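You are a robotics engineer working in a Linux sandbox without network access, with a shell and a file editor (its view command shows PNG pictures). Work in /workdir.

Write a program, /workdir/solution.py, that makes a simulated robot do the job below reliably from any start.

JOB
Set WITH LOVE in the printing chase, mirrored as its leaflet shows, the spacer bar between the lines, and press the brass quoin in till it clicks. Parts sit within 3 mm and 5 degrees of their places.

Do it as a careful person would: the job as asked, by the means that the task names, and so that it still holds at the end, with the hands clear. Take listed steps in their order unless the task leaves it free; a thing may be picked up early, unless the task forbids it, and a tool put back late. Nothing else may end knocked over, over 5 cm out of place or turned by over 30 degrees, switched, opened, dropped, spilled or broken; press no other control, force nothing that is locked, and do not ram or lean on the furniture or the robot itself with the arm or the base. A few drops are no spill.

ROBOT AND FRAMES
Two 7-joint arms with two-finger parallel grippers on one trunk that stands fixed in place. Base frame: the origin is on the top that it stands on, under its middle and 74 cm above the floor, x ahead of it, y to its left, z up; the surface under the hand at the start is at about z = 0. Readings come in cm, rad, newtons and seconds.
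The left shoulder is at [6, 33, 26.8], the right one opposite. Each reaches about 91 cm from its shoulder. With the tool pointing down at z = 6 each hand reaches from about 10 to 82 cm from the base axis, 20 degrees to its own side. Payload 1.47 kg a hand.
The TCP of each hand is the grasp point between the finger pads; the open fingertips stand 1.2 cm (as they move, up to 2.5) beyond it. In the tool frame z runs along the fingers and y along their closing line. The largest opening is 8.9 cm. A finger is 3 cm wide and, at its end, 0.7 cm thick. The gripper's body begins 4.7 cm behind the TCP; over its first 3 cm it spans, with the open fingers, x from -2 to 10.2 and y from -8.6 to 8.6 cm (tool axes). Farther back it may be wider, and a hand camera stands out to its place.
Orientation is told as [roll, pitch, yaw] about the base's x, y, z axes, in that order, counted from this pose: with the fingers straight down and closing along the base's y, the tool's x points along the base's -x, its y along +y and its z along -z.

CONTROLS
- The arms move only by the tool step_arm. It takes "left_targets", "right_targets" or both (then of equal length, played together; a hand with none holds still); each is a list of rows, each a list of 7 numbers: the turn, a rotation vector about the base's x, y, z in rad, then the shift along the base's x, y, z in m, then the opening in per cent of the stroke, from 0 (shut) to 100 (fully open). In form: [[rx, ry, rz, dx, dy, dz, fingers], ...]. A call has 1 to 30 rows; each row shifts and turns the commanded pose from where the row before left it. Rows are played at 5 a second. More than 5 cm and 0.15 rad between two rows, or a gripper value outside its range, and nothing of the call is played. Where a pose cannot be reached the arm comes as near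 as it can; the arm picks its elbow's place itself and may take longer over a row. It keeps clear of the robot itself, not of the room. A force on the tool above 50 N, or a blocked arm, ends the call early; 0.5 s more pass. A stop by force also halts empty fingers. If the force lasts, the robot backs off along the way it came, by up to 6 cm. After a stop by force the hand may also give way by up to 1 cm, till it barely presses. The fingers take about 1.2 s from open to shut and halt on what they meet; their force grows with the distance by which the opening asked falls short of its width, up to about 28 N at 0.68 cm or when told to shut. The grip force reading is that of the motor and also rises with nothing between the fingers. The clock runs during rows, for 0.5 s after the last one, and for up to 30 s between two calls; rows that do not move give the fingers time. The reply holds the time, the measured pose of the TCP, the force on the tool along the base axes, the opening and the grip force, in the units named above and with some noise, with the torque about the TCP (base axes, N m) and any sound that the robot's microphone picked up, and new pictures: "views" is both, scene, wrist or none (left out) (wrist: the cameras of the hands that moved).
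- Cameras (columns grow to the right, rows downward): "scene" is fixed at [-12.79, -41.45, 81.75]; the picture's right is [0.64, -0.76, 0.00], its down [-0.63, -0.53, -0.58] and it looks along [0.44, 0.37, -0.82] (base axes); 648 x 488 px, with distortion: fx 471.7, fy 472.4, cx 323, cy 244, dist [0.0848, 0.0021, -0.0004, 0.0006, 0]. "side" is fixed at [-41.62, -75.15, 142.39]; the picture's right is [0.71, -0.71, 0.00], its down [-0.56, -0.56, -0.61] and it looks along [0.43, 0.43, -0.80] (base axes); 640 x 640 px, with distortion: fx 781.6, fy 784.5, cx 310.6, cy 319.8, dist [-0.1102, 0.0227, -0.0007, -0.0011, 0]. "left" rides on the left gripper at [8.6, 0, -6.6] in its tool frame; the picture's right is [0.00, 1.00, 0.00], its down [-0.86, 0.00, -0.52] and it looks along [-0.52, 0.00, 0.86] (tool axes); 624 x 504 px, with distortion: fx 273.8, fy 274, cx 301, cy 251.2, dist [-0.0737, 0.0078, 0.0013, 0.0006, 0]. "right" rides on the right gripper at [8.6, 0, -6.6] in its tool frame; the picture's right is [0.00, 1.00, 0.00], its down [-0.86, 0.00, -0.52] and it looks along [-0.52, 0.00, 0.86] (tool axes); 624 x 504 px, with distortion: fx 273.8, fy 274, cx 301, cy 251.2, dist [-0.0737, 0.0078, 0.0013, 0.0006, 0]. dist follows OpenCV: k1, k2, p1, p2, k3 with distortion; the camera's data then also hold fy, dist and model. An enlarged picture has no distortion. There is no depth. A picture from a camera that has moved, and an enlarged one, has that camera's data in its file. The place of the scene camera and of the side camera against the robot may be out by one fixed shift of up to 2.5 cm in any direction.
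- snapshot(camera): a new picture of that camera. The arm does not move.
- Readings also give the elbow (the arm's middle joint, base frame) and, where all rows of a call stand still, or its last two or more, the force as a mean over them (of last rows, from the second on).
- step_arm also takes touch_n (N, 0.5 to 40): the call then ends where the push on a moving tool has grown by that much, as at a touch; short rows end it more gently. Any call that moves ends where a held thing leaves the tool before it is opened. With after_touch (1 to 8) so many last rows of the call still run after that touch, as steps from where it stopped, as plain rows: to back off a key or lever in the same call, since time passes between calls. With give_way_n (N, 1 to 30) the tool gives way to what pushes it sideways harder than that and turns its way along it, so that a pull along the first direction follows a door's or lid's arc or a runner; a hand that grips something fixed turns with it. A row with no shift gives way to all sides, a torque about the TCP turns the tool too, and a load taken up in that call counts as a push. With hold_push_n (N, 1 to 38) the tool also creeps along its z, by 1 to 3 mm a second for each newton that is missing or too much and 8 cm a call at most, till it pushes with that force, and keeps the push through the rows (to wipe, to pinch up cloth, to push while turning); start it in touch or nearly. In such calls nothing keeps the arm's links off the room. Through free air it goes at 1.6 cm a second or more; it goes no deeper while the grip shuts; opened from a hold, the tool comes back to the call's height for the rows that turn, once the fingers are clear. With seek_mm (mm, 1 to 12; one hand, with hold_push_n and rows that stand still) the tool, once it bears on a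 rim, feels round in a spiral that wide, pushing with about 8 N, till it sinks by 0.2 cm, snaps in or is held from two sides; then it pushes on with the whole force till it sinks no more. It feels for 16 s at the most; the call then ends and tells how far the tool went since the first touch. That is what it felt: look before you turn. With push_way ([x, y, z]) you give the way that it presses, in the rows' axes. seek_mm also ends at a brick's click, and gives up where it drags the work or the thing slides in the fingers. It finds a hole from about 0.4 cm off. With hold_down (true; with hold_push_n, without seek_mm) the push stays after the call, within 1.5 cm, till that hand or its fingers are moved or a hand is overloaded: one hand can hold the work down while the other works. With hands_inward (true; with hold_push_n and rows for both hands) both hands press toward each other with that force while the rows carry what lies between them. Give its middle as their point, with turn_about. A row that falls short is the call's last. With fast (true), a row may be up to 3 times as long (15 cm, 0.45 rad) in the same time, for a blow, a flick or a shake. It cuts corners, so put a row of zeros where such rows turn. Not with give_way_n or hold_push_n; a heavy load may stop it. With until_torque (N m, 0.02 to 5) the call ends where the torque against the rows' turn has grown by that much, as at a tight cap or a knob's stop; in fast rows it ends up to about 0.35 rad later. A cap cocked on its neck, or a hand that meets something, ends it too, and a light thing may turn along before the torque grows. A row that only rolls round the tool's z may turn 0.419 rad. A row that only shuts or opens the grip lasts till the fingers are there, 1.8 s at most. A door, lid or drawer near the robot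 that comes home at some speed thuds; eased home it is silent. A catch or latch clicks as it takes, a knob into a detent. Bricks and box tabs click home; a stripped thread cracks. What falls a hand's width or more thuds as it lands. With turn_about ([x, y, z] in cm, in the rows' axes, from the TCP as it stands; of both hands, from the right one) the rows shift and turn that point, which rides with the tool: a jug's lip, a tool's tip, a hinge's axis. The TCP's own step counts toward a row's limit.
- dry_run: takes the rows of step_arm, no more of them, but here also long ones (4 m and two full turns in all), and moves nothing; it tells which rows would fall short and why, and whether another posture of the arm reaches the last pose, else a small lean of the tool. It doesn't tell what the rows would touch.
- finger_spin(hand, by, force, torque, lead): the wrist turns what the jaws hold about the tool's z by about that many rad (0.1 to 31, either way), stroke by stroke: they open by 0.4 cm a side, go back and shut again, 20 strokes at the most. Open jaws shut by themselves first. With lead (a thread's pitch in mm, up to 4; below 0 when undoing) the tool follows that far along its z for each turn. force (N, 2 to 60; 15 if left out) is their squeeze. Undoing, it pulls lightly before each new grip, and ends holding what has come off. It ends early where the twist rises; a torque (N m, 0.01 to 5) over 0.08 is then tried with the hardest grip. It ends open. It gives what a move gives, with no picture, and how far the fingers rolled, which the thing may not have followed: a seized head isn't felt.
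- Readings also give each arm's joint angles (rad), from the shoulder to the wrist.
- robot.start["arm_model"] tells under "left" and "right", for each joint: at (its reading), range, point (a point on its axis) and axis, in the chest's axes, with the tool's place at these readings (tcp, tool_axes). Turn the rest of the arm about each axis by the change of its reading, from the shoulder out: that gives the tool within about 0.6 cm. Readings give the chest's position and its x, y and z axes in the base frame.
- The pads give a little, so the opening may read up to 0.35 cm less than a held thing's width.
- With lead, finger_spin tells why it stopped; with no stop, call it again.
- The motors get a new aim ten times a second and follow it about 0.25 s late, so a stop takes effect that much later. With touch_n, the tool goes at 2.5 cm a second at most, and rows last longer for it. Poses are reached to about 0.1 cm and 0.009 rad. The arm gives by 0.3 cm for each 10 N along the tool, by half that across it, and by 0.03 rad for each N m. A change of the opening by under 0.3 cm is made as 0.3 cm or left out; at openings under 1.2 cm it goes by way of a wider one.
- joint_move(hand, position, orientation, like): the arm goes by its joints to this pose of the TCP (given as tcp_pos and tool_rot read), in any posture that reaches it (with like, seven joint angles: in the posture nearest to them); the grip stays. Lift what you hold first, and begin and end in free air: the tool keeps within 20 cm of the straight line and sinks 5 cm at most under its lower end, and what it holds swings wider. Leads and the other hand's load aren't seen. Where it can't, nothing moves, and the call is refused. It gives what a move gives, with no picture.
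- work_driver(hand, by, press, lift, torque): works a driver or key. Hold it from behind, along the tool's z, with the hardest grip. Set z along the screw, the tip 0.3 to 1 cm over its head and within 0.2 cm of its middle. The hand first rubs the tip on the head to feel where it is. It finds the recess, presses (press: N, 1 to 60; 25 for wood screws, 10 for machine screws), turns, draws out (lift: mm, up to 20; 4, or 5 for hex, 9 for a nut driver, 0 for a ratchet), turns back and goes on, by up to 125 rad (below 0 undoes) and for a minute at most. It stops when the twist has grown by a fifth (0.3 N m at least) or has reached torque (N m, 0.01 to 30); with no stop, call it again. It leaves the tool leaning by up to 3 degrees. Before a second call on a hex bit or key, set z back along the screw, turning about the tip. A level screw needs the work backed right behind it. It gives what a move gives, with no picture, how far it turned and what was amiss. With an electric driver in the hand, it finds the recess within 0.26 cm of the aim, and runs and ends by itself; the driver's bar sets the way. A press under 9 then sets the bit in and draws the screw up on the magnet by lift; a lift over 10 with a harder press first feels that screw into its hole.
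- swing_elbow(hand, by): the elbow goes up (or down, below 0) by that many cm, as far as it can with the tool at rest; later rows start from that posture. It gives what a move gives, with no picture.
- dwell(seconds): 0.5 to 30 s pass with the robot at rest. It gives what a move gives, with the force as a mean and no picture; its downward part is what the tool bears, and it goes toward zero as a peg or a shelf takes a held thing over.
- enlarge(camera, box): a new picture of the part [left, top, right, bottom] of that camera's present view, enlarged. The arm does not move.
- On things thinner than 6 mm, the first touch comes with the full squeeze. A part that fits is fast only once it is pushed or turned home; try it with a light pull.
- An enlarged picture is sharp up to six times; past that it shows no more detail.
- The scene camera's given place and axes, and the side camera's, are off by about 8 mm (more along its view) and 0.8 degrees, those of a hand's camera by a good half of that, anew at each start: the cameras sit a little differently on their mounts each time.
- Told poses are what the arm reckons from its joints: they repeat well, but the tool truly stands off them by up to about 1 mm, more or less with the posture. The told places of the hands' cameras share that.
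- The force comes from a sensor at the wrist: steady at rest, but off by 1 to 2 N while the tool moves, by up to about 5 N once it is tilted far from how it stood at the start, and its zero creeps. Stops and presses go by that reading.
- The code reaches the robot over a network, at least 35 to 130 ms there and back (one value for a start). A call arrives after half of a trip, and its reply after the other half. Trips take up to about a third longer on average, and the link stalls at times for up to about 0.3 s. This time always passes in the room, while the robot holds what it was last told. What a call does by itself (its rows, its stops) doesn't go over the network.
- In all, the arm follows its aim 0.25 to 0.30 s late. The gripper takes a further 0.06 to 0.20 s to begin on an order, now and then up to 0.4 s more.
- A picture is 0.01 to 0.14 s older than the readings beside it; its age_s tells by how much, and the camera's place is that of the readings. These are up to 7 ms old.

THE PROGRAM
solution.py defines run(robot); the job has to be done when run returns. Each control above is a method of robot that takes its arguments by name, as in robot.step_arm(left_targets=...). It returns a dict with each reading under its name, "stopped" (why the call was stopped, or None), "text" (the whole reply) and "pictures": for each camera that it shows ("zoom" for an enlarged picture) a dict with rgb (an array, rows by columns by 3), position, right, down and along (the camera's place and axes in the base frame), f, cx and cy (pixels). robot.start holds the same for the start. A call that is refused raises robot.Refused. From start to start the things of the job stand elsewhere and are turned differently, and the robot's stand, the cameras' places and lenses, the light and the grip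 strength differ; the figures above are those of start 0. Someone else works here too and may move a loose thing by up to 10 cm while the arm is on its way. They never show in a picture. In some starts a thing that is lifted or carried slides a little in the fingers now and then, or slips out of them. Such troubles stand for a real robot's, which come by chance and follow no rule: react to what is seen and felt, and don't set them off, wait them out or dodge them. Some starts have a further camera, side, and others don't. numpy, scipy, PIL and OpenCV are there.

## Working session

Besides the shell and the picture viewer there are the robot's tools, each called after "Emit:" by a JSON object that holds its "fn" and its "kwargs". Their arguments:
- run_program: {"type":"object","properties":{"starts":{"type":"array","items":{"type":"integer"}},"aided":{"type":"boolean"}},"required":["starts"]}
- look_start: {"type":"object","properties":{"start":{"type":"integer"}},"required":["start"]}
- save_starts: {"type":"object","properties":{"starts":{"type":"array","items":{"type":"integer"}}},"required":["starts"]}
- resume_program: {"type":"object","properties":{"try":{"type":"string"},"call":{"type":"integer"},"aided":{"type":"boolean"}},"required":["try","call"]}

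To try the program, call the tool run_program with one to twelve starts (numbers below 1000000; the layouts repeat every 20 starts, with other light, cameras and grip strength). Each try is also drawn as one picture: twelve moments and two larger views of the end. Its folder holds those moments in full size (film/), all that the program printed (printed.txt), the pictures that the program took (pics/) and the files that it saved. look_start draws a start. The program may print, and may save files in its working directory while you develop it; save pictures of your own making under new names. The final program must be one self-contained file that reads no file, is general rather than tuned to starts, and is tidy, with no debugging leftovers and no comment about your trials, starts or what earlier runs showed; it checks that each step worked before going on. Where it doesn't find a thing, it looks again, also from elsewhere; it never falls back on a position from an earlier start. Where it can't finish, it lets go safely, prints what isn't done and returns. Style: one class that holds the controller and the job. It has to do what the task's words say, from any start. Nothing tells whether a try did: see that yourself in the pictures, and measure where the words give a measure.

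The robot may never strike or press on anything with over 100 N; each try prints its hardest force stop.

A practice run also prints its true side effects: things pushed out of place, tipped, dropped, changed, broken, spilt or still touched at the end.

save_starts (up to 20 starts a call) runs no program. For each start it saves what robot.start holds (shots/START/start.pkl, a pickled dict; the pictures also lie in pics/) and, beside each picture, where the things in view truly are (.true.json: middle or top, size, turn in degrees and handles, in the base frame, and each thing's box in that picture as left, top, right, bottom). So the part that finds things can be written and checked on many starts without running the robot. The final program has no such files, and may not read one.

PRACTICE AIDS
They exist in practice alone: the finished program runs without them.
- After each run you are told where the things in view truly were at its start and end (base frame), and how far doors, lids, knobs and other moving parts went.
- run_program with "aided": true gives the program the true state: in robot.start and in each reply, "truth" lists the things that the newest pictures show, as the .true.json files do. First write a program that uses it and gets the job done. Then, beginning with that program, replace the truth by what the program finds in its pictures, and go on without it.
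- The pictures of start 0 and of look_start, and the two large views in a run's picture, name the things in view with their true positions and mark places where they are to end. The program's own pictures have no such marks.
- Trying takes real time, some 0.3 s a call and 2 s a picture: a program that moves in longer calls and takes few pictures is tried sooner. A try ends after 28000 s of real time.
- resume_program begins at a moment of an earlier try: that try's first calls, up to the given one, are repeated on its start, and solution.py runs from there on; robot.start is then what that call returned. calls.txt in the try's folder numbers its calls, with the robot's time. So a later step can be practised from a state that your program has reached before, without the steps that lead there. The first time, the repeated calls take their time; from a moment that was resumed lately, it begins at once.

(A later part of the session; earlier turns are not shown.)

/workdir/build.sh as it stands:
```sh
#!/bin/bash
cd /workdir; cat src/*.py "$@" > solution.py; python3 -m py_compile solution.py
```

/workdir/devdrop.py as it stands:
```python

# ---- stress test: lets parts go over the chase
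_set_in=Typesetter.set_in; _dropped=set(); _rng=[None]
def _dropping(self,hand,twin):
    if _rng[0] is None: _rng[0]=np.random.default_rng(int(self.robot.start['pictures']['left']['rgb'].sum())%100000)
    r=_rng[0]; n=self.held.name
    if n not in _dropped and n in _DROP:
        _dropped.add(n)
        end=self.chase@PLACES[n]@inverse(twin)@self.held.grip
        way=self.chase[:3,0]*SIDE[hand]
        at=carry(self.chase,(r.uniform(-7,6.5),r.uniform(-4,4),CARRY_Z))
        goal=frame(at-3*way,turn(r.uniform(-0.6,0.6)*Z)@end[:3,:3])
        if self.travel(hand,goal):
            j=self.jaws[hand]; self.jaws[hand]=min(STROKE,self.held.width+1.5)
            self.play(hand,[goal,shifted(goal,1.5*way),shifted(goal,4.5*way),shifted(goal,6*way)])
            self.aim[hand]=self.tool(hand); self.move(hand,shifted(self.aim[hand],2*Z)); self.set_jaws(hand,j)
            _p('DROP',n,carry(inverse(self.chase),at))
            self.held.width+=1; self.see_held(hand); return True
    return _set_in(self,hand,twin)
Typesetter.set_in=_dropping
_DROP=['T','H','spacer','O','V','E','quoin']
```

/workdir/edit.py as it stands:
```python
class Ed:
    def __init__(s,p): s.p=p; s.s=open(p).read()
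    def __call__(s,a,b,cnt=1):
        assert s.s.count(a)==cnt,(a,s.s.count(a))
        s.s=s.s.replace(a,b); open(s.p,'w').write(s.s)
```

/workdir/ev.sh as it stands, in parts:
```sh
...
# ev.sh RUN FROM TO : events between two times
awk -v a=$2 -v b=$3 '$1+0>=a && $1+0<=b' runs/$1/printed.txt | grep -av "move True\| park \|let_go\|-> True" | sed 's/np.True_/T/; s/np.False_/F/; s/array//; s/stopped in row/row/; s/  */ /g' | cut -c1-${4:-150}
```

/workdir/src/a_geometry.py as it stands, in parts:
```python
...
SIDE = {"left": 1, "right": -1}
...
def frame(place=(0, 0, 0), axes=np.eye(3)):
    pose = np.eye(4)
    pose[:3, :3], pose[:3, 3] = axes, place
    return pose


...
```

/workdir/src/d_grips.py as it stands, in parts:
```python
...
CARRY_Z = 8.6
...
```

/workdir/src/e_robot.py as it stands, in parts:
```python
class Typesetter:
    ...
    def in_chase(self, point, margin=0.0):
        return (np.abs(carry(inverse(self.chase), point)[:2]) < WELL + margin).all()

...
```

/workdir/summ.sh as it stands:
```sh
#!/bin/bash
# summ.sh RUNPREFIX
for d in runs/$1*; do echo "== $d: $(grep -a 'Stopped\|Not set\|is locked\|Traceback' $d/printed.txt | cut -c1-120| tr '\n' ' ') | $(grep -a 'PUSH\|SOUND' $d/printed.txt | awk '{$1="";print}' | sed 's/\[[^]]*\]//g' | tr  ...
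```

```bash
cd /workdir && cat > /tmp/e1.py <<'EOF'
from edit import Ed
rep=Ed('devdrop.py')
rep("    if n not in _dropped and n in _DROP:\n        _dropped.add(n)\n","    first=n not in _dropped; _dropped.add(n)\n    if first and r.random()<0.75:\n")
rep("        goal=frame(at","""        loose=[p for p in self.parts if not self.in_chase(p.pose[:3,3],2) and p.pose[0,3]>20 and SIDE[hand]*p.pose[1,3]>-8]
        if loose and r.random()<0.35: at=loose[r.integers(len(loose))].pose[:3,3]*(1,1,0)+(r.uniform(-2.5,2.5),r.uniform(-2.5,2.5),CARRY_Z)
        goal=frame(at""")
EOF
python /tmp/e1.py; ./build.sh devlog.py devdrop.py
```

```text
(no output)
```

Emit:
{"fn": "run_program", "kwargs": {"starts": [440,443,445,452,453,454,456,458], "aided": true}}

```text
start 440: the program ran to its end; ended at 1847 s after 1204 calls; force stops 0; side effects: none; picture: runs/023_start440/film.png
truly, at the start (base frame, cm): wooden w letter middle [32.3, 29.5, 1.8], turned -99.0 degrees; wooden i letter middle [35.4, -4.1, 1.8], turned 27.0 degrees; wooden t letter middle [14.6, -10.9, 1.7], turned 157.0 degrees; wooden h letter middle [38.9, 24.5, 1.8], turned -11.0 degrees; wooden l letter middle [14.6, -24.0, 1.7], turned 129.0 degrees; wooden o letter middle [14.4, -0.5, 1.7], turned 130.0 degrees; wooden v letter middle [38.7, -25.4, 1.8], turned -89.0 degrees; wooden e letter middle [41.2, 12.7, 1.2], turned -95.0 degrees; brown spacer bar middle [35.0, -24.0, 1.3], turned -90.0 degrees; brass spring quoin middle [35.0, 20.0, 1.6], turned 0.0 degrees; greeting leaflet middle [55.7, 1.3, 13.3], turned -87.0 degrees; iron printing chase middle [25.0, -2.0, 1.5], turned -90.0 degrees; type project board middle [27.0, -2.0, 0.3], turned -90.0 degrees; tea towel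 middle [34.5, -73.6, 1.6], its own corners [[32.0, -66.3, 0.1], [21.7, -75.9, 0.1], [46.2, -78.9, 0.4], [39.3, -62.0, 0.2]], 28% lying open; wooden u letter middle [20.0, -24.3, 1.8], turned -88.0 degrees; wooden y letter middle [20.0, 27.1, 1.8], turned -89.0 degrees
truly, at the end (base frame, cm): wooden w letter middle [27.5, -6.2, 2.5], turned -90.0 degrees; wooden i letter middle [27.5, -3.2, 2.5], turned -89.0 degrees; wooden t letter middle [27.5, -1.1, 2.5], turned -90.0 degrees; wooden h letter middle [28.0, -21.0, 1.8], turned -90.0 degrees; wooden l letter middle [22.7, -7.0, 2.5], turned -90.0 degrees; wooden o letter middle [22.7, -4.3, 2.5], turned -90.0 degrees; wooden v letter middle [22.6, -1.3, 2.5], turned -90.0 degrees; wooden e letter middle [22.6, 1.4, 2.5], turned -90.0 degrees; brown spacer bar middle [25.1, -2.8, 2.0], turned -90.0 degrees; brass spring quoin middle [24.9, -6.5, 4.6], turned -147.0 degrees; tea towel middle [34.5, -73.6, 1.6], its own corners [[32.0, -66.3, 0.1], [21.7, -75.9, 0.1], [46.2, -78.9, 0.4], [39.3, -62.0, 0.2]], 28% lying open; sealed card blank case middle [54.0, 71.0, 4.7], turned -93.0 degrees; wooden y letter middle [20.0, 27.1, 1.8], turned -89.0 degrees; wooden u letter middle [20.0, -24.2, 1.8], turned -88.0 degrees

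start 443: the program ran to its end; ended at 1488 s after 1109 calls; force stops 0; side effects: none; picture: runs/023_start443/film.png
truly, at the start (base frame, cm): wooden w letter middle [34.8, 34.3, 1.8], turned 66.0 degrees; wooden i letter middle [43.6, -8.1, 1.8], turned 150.0 degrees; wooden t letter middle [19.5, -5.5, 1.7], turned -163.0 degrees; wooden h letter middle [21.7, 22.8, 1.8], turned -11.0 degrees; wooden l letter middle [13.0, -20.7, 1.2], turned -93.0 degrees; wooden o letter middle [19.5, 8.6, 1.7], turned -176.0 degrees; wooden v letter middle [32.3, -29.3, 1.8], turned 176.0 degrees; wooden e letter middle [43.1, 14.0, 1.8], turned -175.0 degrees; brown spacer bar middle [40.0, -19.0, 1.3], turned -90.0 degrees; brass spring quoin middle [40.0, 25.0, 1.6], turned 0.0 degrees; greeting leaflet middle [58.1, -1.4, 13.3], turned -91.0 degrees; wooden u letter middle [25.0, -19.3, 1.8], turned -88.0 degrees; iron printing chase middle [30.0, 3.0, 1.5], turned -90.0 degrees; type project board middle [32.0, 3.0, 0.3], turned -90.0 degrees; wooden y letter middle [25.0, 32.1, 1.8], turned -89.0 degrees
truly, at the end (base frame, cm): wooden w letter middle [32.5, -1.2, 2.5], turned -90.0 degrees; wooden i letter middle [32.5, 1.5, 2.5], turned 90.0 degrees; wooden t letter middle [32.5, 3.5, 2.5], turned -90.0 degrees; wooden h letter middle [32.5, 6.2, 2.5], turned -90.0 degrees; wooden l letter middle [27.6, -2.0, 2.5], turned -90.0 degrees; wooden o letter middle [27.6, 0.6, 2.5], turned 90.0 degrees; wooden v letter middle [27.6, 3.6, 2.5], turned -90.0 degrees; wooden e letter middle [27.7, 6.4, 2.5], turned -90.0 degrees; brown spacer bar middle [30.1, 2.2, 2.0], turned -90.0 degrees; brass spring quoin middle [30.0, 8.4, 2.3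], turned 90.0 degrees; tea towel middle [39.5, -68.6, 1.6], its own corners [[37.0, -61.3, 0.1], [26.7, -70.9, 0.1], [51.2, -73.9, 0.4], [44.3, -57.0, 0.2]], 28% lying open; wooden y letter middle [25.2, 31.9, 1.8], turned -87.0 degrees; sealed card blank case middle [59.0, 76.0, 4.7], turned -93.0 degrees; wooden u letter middle [25.0, -19.3, 1.8], turned -88.0 degrees

start 445: the program ran to its end; ended at 1630 s after 1357 calls; force stops 0; side effects: none; picture: runs/023_start445/film.png
truly, at the start (base frame, cm): wooden w letter middle [38.3, 39.4, 1.2], turned 173.0 degrees; wooden i letter middle [32.5, -15.9, 1.8], turned -92.0 degrees; wooden t letter middle [31.9, -9.4, 1.8], turned -54.0 degrees; wooden h letter middle [25.0, 25.3, 1.8], turned -87.0 degrees; wooden l letter middle [4.3, -17.6, 1.2], turned -26.0 degrees; wooden o letter middle [16.5, 20.8, 1.2], turned -73.0 degrees; wooden v letter middle [29.7, -27.2, 1.8], turned 172.0 degrees; wooden e letter middle [40.9, 14.2, 1.8], turned -20.0 degrees; brown spacer bar middle [40.0, -19.0, 1.3], turned -90.0 degrees; brass spring quoin middle [40.0, 25.0, 1.6], turned 0.0 degrees; greeting leaflet middle [59.6, 6.8, 13.3], turned -84.0 degrees; iron printing chase middle [30.0, 3.0, 1.5], turned -90.0 degrees; type project board middle [32.0, 3.0, 0.3], turned -90.0 degrees; wooden u letter middle [25.0, -19.3, 1.8], turned -88.0 degrees; wooden y letter middle [25.0, 32.1, 1.8], turned -89.0 degrees; tea towel middle [39.5, -68.6, 1.6], its own corners [[37.0, -61.3, 0.1], [26.7, -70.9, 0.1], [51.2, -73.9, 0.4], [44.3, -57.0, 0.2]], 28% lying open
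truly, at the end (base frame, cm): wooden w letter middle [32.5, -1.2, 2.5], turned -90.0 degrees; wooden i letter middle [32.5, 1.5, 2.5], turned 90.0 degrees; wooden t letter middle [39.1, 19.0, 1.8], turned -90.0 degrees; wooden h letter middle [33.1, 22.0, 1.8], turned 89.0 degrees; wooden l letter middle [27.6, -2.0, 2.5], turned -90.0 degrees; wooden o letter middle [27.6, 0.6, 2.5], turned 90.0 degrees; wooden v letter middle [27.6, 3.6, 2.5], turned -90.0 degrees; wooden e letter middle [27.6, 6.5, 2.5], turned -90.0 degrees; brown spacer bar middle [30.1, 2.3, 2.0], turned -90.0 degrees; brass spring quoin middle [33.0, -16.1, 1.6], turned -180.0 degrees; tea towel middle [39.5, -68.6, 1.6], its own corners [[37.0, -61.3, 0.1], [26.7, -70.9, 0.1], [51.2, -73.9, 0.4], [44.3, -57.0, 0.2]], 28% lying open; wooden y letter middle [25.0, 32.1, 1.8], turned -89.0 degrees; sealed card blank case middle [59.0, 76.0, 4.7], turned -93.0 degrees; wooden u letter middle [25.0, -19.3, 1.8], turned -88.0 degrees

start 452: the program ran to its end; ended at 1288 s after 947 calls; force stops 0; side effects: none; picture: runs/023_start452/film.png
truly, at the start (base frame, cm): wooden w letter middle [37.2, 33.7, 1.8], turned 137.0 degrees; wooden i letter middle [33.1, -12.3, 1.8], turned 1.0 degrees; wooden t letter middle [19.6, -7.5, 1.7], turned -110.0 degrees; wooden h letter middle [22.3, 26.2, 1.8], turned 7.0 degrees; wooden l letter middle [7.3, -19.2, 1.2], turned 96.0 degrees; wooden o letter middle [16.8, 17.7, 1.2], turned -69.0 degrees; wooden v letter middle [36.9, -33.5, 1.2], turned 77.0 degrees; wooden e letter middle [44.9, -8.5, 1.6], turned 166.0 degrees; brown spacer bar middle [40.0, -19.0, 1.3], turned -90.0 degrees; brass spring quoin middle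 [40.0, 25.0, 1.6], turned 0.0 degrees; greeting leaflet middle [58.1, 6.0, 13.3], turned -89.0 degrees; iron printing chase middle [30.0, 3.0, 1.5], turned -90.0 degrees; type project board middle [32.0, 3.0, 0.3], turned -90.0 degrees; wooden u letter middle [25.0, -19.3, 1.8], turned -88.0 degrees; tea towel middle [39.5, -68.6, 1.6], its own corners [[37.0, -61.3, 0.1], [26.7, -70.9, 0.1], [51.2, -73.9, 0.4], [44.3, -57.0, 0.2]], 28% lying open; wooden y letter middle [25.0, 32.1, 1.8], turned -89.0 degrees
truly, at the end (base frame, cm): wooden w letter middle [32.5, -1.2, 2.5], turned -90.0 degrees; wooden i letter middle [32.5, 1.5, 2.5], turned -90.0 degrees; wooden t letter middle [32.5, 3.5, 2.5], turned -90.0 degrees; wooden h letter middle [32.5, 6.2, 2.5], turned -90.0 degrees; wooden l letter middle [27.6, -2.0, 2.5], turned -90.0 degrees; wooden o letter middle [27.6, 0.6, 2.5], turned -90.0 degrees; wooden v letter middle [27.6, 3.6, 2.5], turned -90.0 degrees; wooden e letter middle [27.6, 6.4, 2.5], turned -90.0 degrees; brown spacer bar middle [30.1, 2.2, 2.0], turned -90.0 degrees; brass spring quoin middle [30.0, 8.4, 2.3], turned 90.0 degrees; tea towel middle [39.5, -68.6, 1.6], its own corners [[37.0, -61.3, 0.1], [26.7, -70.9, 0.1], [51.2, -73.9, 0.4], [44.3, -57.0, 0.2]], 28% lying open; wooden y letter middle [25.0, 32.1, 1.8], turned -89.0 degrees; sealed card blank case middle [59.0, 76.0, 4.7], turned -93.0 degrees; wooden u letter middle [25.0, -19.3, 1.8], turned -88.0 degrees

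start 453: the program ran to its end; ended at 1560 s after 1156 calls; force stops 0; side effects: none; picture: runs/023_start453/film.png
truly, at the start (base frame, cm): wooden w letter middle [41.2, 33.8, 1.8], turned -32.0 degrees; wooden i letter middle [40.8, 14.5, 1.8], turned 135.0 degrees; wooden t letter middle [34.2, -23.2, 1.8], turned 70.0 degrees; wooden h letter middle [33.3, 29.5, 1.8], turned -147.0 degrees; wooden l letter middle [18.5, -24.2, 1.5], turned 35.0 degrees; wooden o letter middle [16.8, 4.8, 1.2], turned 177.0 degrees; wooden v letter middle [29.7, -34.5, 1.2], turned -63.0 degrees; wooden e letter middle [40.9, -7.6, 1.8], turned -117.0 degrees; brown spacer bar middle [40.0, -19.0, 1.3], turned -90.0 degrees; brass spring quoin middle [40.0, 25.0, 1.6], turned 0.0 degrees; greeting leaflet middle [57.9, 8.4, 13.3], turned -88.0 degrees; type project board middle [32.0, 3.0, 0.3], turned -90.0 degrees; iron printing chase middle [30.0, 3.0, 1.5], turned -90.0 degrees; wooden u letter middle [25.0, -19.3, 1.8], turned -88.0 degrees; wooden y letter middle [25.0, 32.1, 1.8], turned -89.0 degrees
truly, at the end (base frame, cm): wooden w letter middle [32.5, -1.2, 2.5], turned -90.0 degrees; wooden i letter middle [32.5, 1.5, 2.5], turned 90.0 degrees; wooden t letter middle [32.5, 3.5, 2.5], turned -90.0 degrees; wooden h letter middle [32.5, 6.2, 2.5], turned -90.0 degrees; wooden l letter middle [27.7, -2.0, 2.5], turned -90.0 degrees; wooden o letter middle [27.7, 0.6, 2.5], turned -90.0 degrees; wooden v letter middle [27.7, 3.6, 2.5], turned -90.0 degrees; wooden e letter middle [27.7, 6.4, 2.5], turned -90.0 degrees; brown spacer bar middle [30.1, 2.2, 2.0], turned -90.0 degrees; brass spring quoin middle [30.0, 8.4, 2.3],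 turned 91.0 degrees; tea towel middle [39.5, -68.6, 1.6], its own corners [[37.0, -61.3, 0.1], [26.7, -70.9, 0.1], [51.2, -73.9, 0.4], [44.3, -57.0, 0.2]], 28% lying open; wooden y letter middle [25.0, 32.1, 1.8], turned -89.0 degrees; sealed card blank case middle [59.0, 76.0, 4.7], turned -93.0 degrees; wooden u letter middle [25.0, -19.3, 1.8], turned -88.0 degrees

start 454: the program ran to its end; ended at 1913 s after 1498 calls; force stops 0; side effects: none; picture: runs/023_start454/film.png
truly, at the start (base frame, cm): wooden w letter middle [19.2, 23.0, 1.6], turned -69.0 degrees; wooden i letter middle [40.0, -6.6, 1.8], turned -180.0 degrees; wooden t letter middle [41.1, -34.9, 1.2], turned 140.0 degrees; wooden h letter middle [30.1, 20.1, 1.8], turned -161.0 degrees; wooden l letter middle [21.0, -30.9, 1.6], turned -20.0 degrees; wooden o letter middle [14.4, -0.8, 1.2], turned -82.0 degrees; wooden v letter middle [40.8, -28.9, 1.8], turned -144.0 degrees; wooden e letter middle [36.3, 16.2, 1.8], turned -80.0 degrees; brown spacer bar middle [41.5, -20.1, 1.3], turned 16.0 degrees; brass spring quoin middle [40.0, 25.0, 1.6], turned 0.0 degrees; greeting leaflet middle [59.3, 4.6, 13.3], turned -93.0 degrees; type project board middle [32.0, 3.0, 0.3], turned -90.0 degrees; iron printing chase middle [30.0, 3.0, 1.5], turned -90.0 degrees; tea towel middle [39.5, -68.6, 1.6], its own corners [[37.0, -61.3, 0.1], [26.7, -70.9, 0.1], [51.2, -73.9, 0.4], [44.3, -57.0, 0.2]], 28% lying open; wooden u letter middle [25.0, -19.3, 1.8], turned -88.0 degrees
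truly, at the end (base frame, cm): wooden w letter middle [32.5, -1.2, 2.5], turned -90.0 degrees; wooden i letter middle [32.5, 1.5, 2.5], turned 90.0 degrees; wooden t letter middle [32.4, 3.5, 2.5], turned -90.0 degrees; wooden h letter middle [32.4, 6.2, 2.5], turned 90.0 degrees; wooden l letter middle [27.6, -2.0, 2.5], turned -90.0 degrees; wooden o letter middle [27.6, 0.6, 2.5], turned 90.0 degrees; wooden v letter middle [27.6, 3.6, 2.5], turned -90.0 degrees; wooden e letter middle [27.6, 6.4, 2.5], turned -90.0 degrees; brown spacer bar middle [30.0, 2.2, 2.0], turned 90.0 degrees; brass spring quoin middle [30.0, 8.4, 2.3], turned -90.0 degrees; tea towel middle [39.5, -68.6, 1.6], its own corners [[37.0, -61.3, 0.1], [26.7, -70.9, 0.1], [51.2, -73.9, 0.4], [44.3, -57.0, 0.2]], 28% lying open; wooden y letter middle [25.0, 32.1, 1.8], turned -89.0 degrees; sealed card blank case middle [59.0, 76.0, 4.7], turned -93.0 degrees; wooden u letter middle [25.0, -19.3, 1.8], turned -88.0 degrees

start 456: the program ran to its end; ended at 1668 s after 1254 calls; force stops 1, the hardest at 50 N; side effects: none; picture: runs/023_start456/film.png
truly, at the start (base frame, cm): wooden w letter middle [31.0, 39.3, 1.8], turned -75.0 degrees; wooden i letter middle [31.0, -11.0, 1.8], turned -161.0 degrees; wooden t letter middle [24.0, -20.2, 1.8], turned 79.0 degrees; wooden h letter middle [19.0, 29.0, 1.8], turned 90.0 degrees; wooden l letter middle [3.9, -21.8, 1.2], turned -67.0 degrees; wooden o letter middle [13.8, 11.9, 1.5], turned -83.0 degrees; wooden v letter middle [25.0, -15.4, 1.8], turned -176.0 degrees; wooden e letter middle [35.4, 4.1, 1.8], turned -113.0 degrees; brown spacer bar middle [35.0, -14.0, 1.3], turned -90.0 degrees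; brass spring quoin middle [35.0, 30.0, 1.6], turned 0.0 degrees; greeting leaflet middle [53.0, 14.6, 13.3], turned -87.0 degrees; iron printing chase middle [25.0, 8.0, 1.5], turned -90.0 degrees; type project board middle [27.0, 8.0, 0.3], turned -90.0 degrees; wooden u letter middle [20.0, -14.3, 1.8], turned -88.0 degrees
truly, at the end (base frame, cm): wooden w letter middle [27.5, 3.8, 2.5], turned -90.0 degrees; wooden i letter middle [27.4, 6.5, 2.5], turned -90.0 degrees; wooden t letter middle [27.4, 8.5, 2.5], turned -90.0 degrees; wooden h letter middle [27.4, 11.2, 2.5], turned -90.0 degrees; wooden l letter middle [22.6, 2.9, 2.5], turned -90.0 degrees; wooden o letter middle [22.6, 5.6, 2.5], turned -90.0 degrees; wooden v letter middle [22.6, 8.6, 2.5], turned -90.0 degrees; wooden e letter middle [22.6, 11.3, 2.5], turned -90.0 degrees; brown spacer bar middle [25.0, 7.2, 2.0], turned -90.0 degrees; brass spring quoin middle [25.0, 13.4, 2.3], turned -90.0 degrees; tea towel middle [34.5, -63.6, 1.6], its own corners [[32.0, -56.3, 0.1], [21.7, -65.9, 0.1], [46.2, -68.9, 0.4], [39.3, -52.0, 0.2]], 28% lying open; wooden y letter middle [20.0, 37.1, 1.8], turned -89.0 degrees; sealed card blank case middle [54.0, 81.0, 4.7], turned -93.0 degrees

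start 458: the program ran to its end; ended at 1962 s after 1465 calls; force stops 0; side effects: none; picture: runs/023_start458/film.png
truly, at the start (base frame, cm): wooden w letter middle [26.0, 34.8, 1.8], turned -165.0 degrees; wooden i letter middle [30.5, -18.8, 1.8], turned 87.0 degrees; wooden t letter middle [13.9, -11.2, 1.5], turned -167.0 degrees; wooden h letter middle [37.9, 33.1, 1.8], turned -26.0 degrees; wooden l letter middle [18.0, -27.9, 1.8], turned -2.0 degrees; wooden o letter middle [14.0, 17.3, 1.5], turned -10.0 degrees; wooden v letter middle [27.9, -24.2, 1.8], turned 7.0 degrees; wooden e letter middle [33.1, 16.7, 1.8], turned -11.0 degrees; brown spacer bar middle [35.0, -19.0, 1.3], turned -90.0 degrees; brass spring quoin middle [35.0, 25.0, 1.6], turned 0.0 degrees; greeting leaflet middle [51.9, -6.6, 13.3], turned -88.0 degrees; type project board middle [27.0, 3.0, 0.3], turned -90.0 degrees; iron printing chase middle [25.0, 3.0, 1.5], turned -90.0 degrees; wooden u letter middle [20.0, -19.3, 1.8], turned -88.0 degrees; tea towel middle [34.5, -68.6, 1.6], its own corners [[32.0, -61.3, 0.1], [21.7, -70.9, 0.1], [46.2, -73.9, 0.4], [39.3, -57.0, 0.2]], 28% lying open
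truly, at the end (base frame, cm): wooden w letter middle [27.5, -1.2, 2.5], turned -90.0 degrees; wooden i letter middle [27.5, 1.5, 2.5], turned -90.0 degrees; wooden t letter middle [27.4, 3.5, 2.5], turned -90.0 degrees; wooden h letter middle [27.4, 6.2, 2.9], turned 90.0 degrees; wooden l letter middle [22.6, -2.0, 2.5], turned -90.0 degrees; wooden o letter middle [22.6, 0.6, 2.5], turned 90.0 degrees; wooden v letter middle [22.6, 3.6, 2.5], turned -90.0 degrees; wooden e letter middle [22.6, 6.4, 2.5], turned -90.0 degrees; brown spacer bar middle [25.0, 2.2, 2.0], turned -90.0 degrees; brass spring quoin middle [27.7, 21.8, 1.6], turned -90.0 degrees; tea towel middle [34.5, -68.6, 1.6], its own corners [[32.0, -61.3, 0.1], [21.7, -70.9, 0.1], [46.2, -73.9, 0.4], [39.3, -57.0, 0.2]], 28% lying open; sealed card blank case middle [54.0, 76.0, 4.7], turned -93.0 degrees; wooden y letter middle [20.0, 32.1, 1.8], turned -89.0 degrees; wooden u letter middle [20.0, -19.3, 1.8], turned -88.0 degrees
```

```bash
cd /workdir && ./summ.sh 023
```

```text
== runs/023_start440: Stopped: too many attempts at I. Not set: I, T, H, spacer, O, quoin - the quoin is not locked.  | 
   adv: W W I I I I T T H H I I I I I T H spacer spacer L L L L L O O V E quoin quoin W W W W I W I T I T I I   set_in False: 0 overlook: 1 lost: 15 left: 0
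== runs/023_start443: WITH LOVE is set and the quoin is locked.  |  PUSH 15   snap;
   adv: W W I T T W W T H H spacer I spacer L L L L O O O O O O V E E H H E E quoin quoin quoin   set_in False: 0 overlook: 2 lost: 4 left: 2
== runs/023_start445: Stopped: the I was not found. Not set: I, T, H, quoin - the quoin is not locked.  | 
   adv: W I I T T H H spacer spacer spacer spacer spacer spacer L L L L O O O O V V E E H quoin quoin I I I I I I I I   set_in False: 0 overlook: 1 lost: 5 left: 0
== runs/023_start452: WITH LOVE is set and the quoin is locked.  |  PUSH 15   snap;
   adv: W W I I I I I T H H H H spacer spacer spacer spacer spacer L L O V V E E quoin quoin quoin   set_in False: 1 overlook: 2 lost: 4 left: 2
== runs/023_start453: WITH LOVE is set and the quoin is locked.  |  PUSH 15   snap;
   adv: W W I T T H H H spacer spacer I I spacer spacer spacer spacer spacer L L L L O O O O V V V E E E quoin quoin quoin quoin quoin quoin   set_in False: 0 overlook: 2 lost: 3 left: 3
== runs/023_start454: WITH LOVE is set and the quoin is locked.  |  PUSH 15   snap;
   adv: W W W W I I I I T T T H spacer spacer spacer L L L L L O O O V V V V E E E quoin quoin quoin I I I I T T H quoin   set_in False: 0 overlook: 2 lost: 8 left: 1
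== runs/023_start456: WITH LOVE is set and the quoin is locked.  |  PUSH 15   snap;
   adv: W W I I I I T T T T H H spacer spacer L L L L O V E E I I I I I I T H quoin quoin quoin quoin   set_in False: 0 overlook: 2 lost: 5 left: 0
== runs/023_start458: Stopped: too many attempts at H. Not set: H, spacer, quoin - the quoin is not locked.  | 
   adv: W W I T T T T H H H H spacer spacer spacer L L O O O O V V V E E I I I I T T H H E quoin H H H H H H H H   set_in False: 2 overlook: 1 lost: 7 left: 0
```

```bash
cd /workdir && awk '/DROP quoin/{f=1} f' runs/023_start440/printed.txt | grep -av "move True\| park \|chase #\|DRY\|let_go\|-> True" | awk '!(/recheck/ && /off/) || /off \[ *-?[0-9]\.[2-9]/' | sed 's/np.True_/T/; s/np.False_/F/; s/array//; s/  */ /g' | cut -c1-125 | head -48
```

```text
1363.3 DROP quoin [3.52 0.39 8.6 ]
1363.3 held #347 False None open 6.89
1363.3 advance quoin
1363.3 survey [25.28 -9.64 0. ] 26 16
1374.8 recheck #351 LOST <I [27.61 -3.43 2.46] yaw -90.1 tilt 0.2>
1374.8 recheck #354 LOST <spacer [25.13 -2.69 1.98] yaw 90.1 tilt 0.2>
1374.8 recheck #356 LOST <O [22.73 -4.34 2.44] yaw -89.9 tilt 0.2>
1374.8 note #360 <quoin [24.32 -4.25 5.21] yaw 84.1 tilt 14.0> share 1.00
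1374.8 plan <quoin [24.32 -4.25 5.21] yaw 84.1 tilt 14.0> (right, <aim3 open 8.9 gap 0.52 grip [ 1.17 -0. 1.84]>, [25.1 3.48 
1385.7 recheck #362 LOST <W [27.66 -6.14 2.35] yaw -90.2 tilt 2.7>
1385.7 recheck #368 quoin off [ 7.5 -0.92 2.55 -10.13 0.19 -13.51]
1385.7 note #370 <U? [27.65 -3.05 5.39] yaw -10.3 tilt 89.4> share 0.83
1385.7 advance W
1385.7 plan <U? [27.65 -3.05 5.39] yaw -10.3 tilt 89.4> (right, <aim0 open 4.2 gap 0.48 grip [2.5 0. 1.38]>, [ 28.12 -20.99 2
1411.1 recheck #377 quoin off [ 7.58 -0.94 2.55 -11.29 0.68 -9.33]
1411.1 recheck #378 LOST <U? [27.66 -3.07 5.39] yaw -13.1 tilt 89.2>
1411.1 note #380 <I [27.56 -4.23 2.78] yaw 89.9 tilt 47.4> share 1.00
1411.1 advance W
1411.1 plan <I [27.56 -4.23 2.78] yaw 89.9 tilt 47.4> (right, <aim0 open 4.2 gap 0.43 grip [-2.25 0. 1.78]>, [ 31.12 -20.98 1
1440.7 recheck #387 LOST <I [27.54 -4.23 2.79] yaw 89.9 tilt 47.3>
1440.7 advance W
1440.7 plan <H [27.56 1.28 2.49] yaw -89.9 tilt 0.3> (right, <aim0 open 4.2 gap 0.11 grip [-0.32 0. 3.03]>, [ 28.12 -20.99 1.
1485.2 held #397 True (T, ([-0.08, -0.02, 0.03, 0.04, 0.12, 0. ])) open 3.19
1485.2 set_aside right [ 28.12 -20.99 1.77] yaw 90.0 tilt 0.0
1493.5 held #398 True (T, ([-0.05, 0.02, -0.01, -0.03, -0.11, 0.12])) open 3.19
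1498.0 move False stopped in row 12 (right han at [19.4 2.92 4.91] miss [-0.01 0.05 0.21 0. 0. 0. ] F [0.1, 0.9, 0.1] open 3.
1503.6 advance W
1503.6 plan <T [27.56 -1.48 2.43] yaw -90.1 tilt 0.0> (right, <aim0 open 4.3 gap 0.65 grip [ 0. -0.55 2.08]>, [ 34.12 -20.98 
1516.9 recheck #402 T off [-0.31 -0.04 0.01 0.24 0.07 0.37]
1516.9 recheck #403 LOST <L [22.73 -7.02 2.51] yaw -90.0 tilt 0.3>
1516.9 recheck #404 LOST <V [22.75 -1.34 2.48] yaw -89.8 tilt 0.1>
1516.9 note #407 <W [27.59 -6.2 2.49] yaw -89.8 tilt 0.0> share 1.00
1516.9 note #407 <I [27.58 -3.2 2.49] yaw 91.3 tilt 0.2> share 1.00
1516.9 note #407 <I? [26.25 -7.39 5.14] yaw -131.3 tilt 49.7> share 0.91
1516.9 advance I
1516.9 plan <I? [26.25 -7.39 5.14] yaw -131.3 tilt 49.7> (right, <aim0 open 4.8 gap 0.55 grip [-2.35 0. -0.55]>, [ 34.12 -20.
1559.1 recheck #409 T off [-0.31 -0.04 0.01 0.24 0.07 0.37]
1559.1 recheck #411 I off [-0.28 -0.03 0.01 0.09 0.23 1.2 ]
1559.1 recheck #412 LOST <I? [26.26 -7.36 5.12] yaw -131.3 tilt 49.8>
1559.1 note #414 <L [22.75 -7.01 2.48] yaw -89.9 tilt 0.2> share 1.00
1559.1 note #414 <V [21.89 -1.41 3.28] yaw -90.3 tilt 45.0> share 0.83
1559.1 note #414 <quoin [25.37 -6.9 3.28] yaw 31.4 tilt 17.3> share 0.80
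1559.1 advance W
1559.1 plan <V [21.89 -1.41 3.28] yaw -90.3 tilt 45.0> (right, <aim0 open 4.6 gap 0.02 grip [ 0. -2.43 1.64]>, [ 34.12 -20.98
1600.1 recheck #416 T off [-0.31 -0.06 0.02 0.31 0.21 0.45]
1600.1 recheck #418 I off [-0.25 -0.03 0.01 0.31 0.21 1.39]
1600.1 recheck #421 LOST <quoin [25.38 -6.91 3.3 ] yaw 31.4 tilt 17.5>
1600.1 note #423 <W [27.6 -6.18 2.48] yaw -89.9 tilt 0.0> share 1.00
```

```bash
cd /workdir && ls && wc -l src/*.py && cat build.sh && cat summ.sh ev.sh && ls tries 2>/dev/null | tail -20
```

```text
__pycache__
ba.py
build.sh
cal.pkl
cal0_left.pkl
cal0_right.pkl
dev_collect.py
devdrop.py
devlog.py
devmap.py
devshift.py
devstop.py
edit.py
ev.sh
fitchase.py
geo.py
kin.py
mkresume.py
mont.py
off.py
pics
replay.py
runs
shots
show.py
solution.py
src
start0
summ.sh
sv.py
t1.py
t10.py
t11.py
t12.py
t13.py
t14.py
t15.py
t16.py
t17.py
t2.py
t3.py
t4.py
t5.py
t6.py
t7.py
t8.py
t9.py
v
  186 src/a_geometry.py
  258 src/b_pictures.py
  294 src/c_parts.py
  170 src/d_grips.py
  760 src/e_robot.py
 1668 total
#!/bin/bash
cd /workdir; cat src/*.py "$@" > solution.py; python3 -m py_compile solution.py
#!/bin/bash
# summ.sh RUNPREFIX
for d in runs/$1*; do echo "== $d: $(grep -a 'Stopped\|Not set\|is locked\|Traceback' $d/printed.txt | cut -c1-120| tr '\n' ' ') | $(grep -a 'PUSH\|SOUND' $d/printed.txt | awk '{$1="";print}' | sed 's/\[[^]]*\]//g' | tr '\n' ';' | cut -c1-150)"; echo "   adv: $(grep -a ' advance ' $d/printed.txt | awk '{printf "%s ",$3}')  set_in False: $(grep -ac -e '-> False' $d/printed.txt) overlook: $(grep -ac ' overlook' $d/printed.txt) lost: $(grep -ac 'LOST' $d/printed.txt) left: $(grep -ac 'left the tool' $d/printed.txt)"; done
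#!/bin/bash
# ev.sh RUN FROM TO : events between two times
awk -v a=$2 -v b=$3 '$1+0>=a && $1+0<=b' runs/$1/printed.txt | grep -av "move True\| park \|let_go\|-> True" | sed 's/np.True_/T/; s/np.False_/F/; s/array//; s/stopped in row/row/; s/  */ /g' | cut -c1-${4:-150}
```

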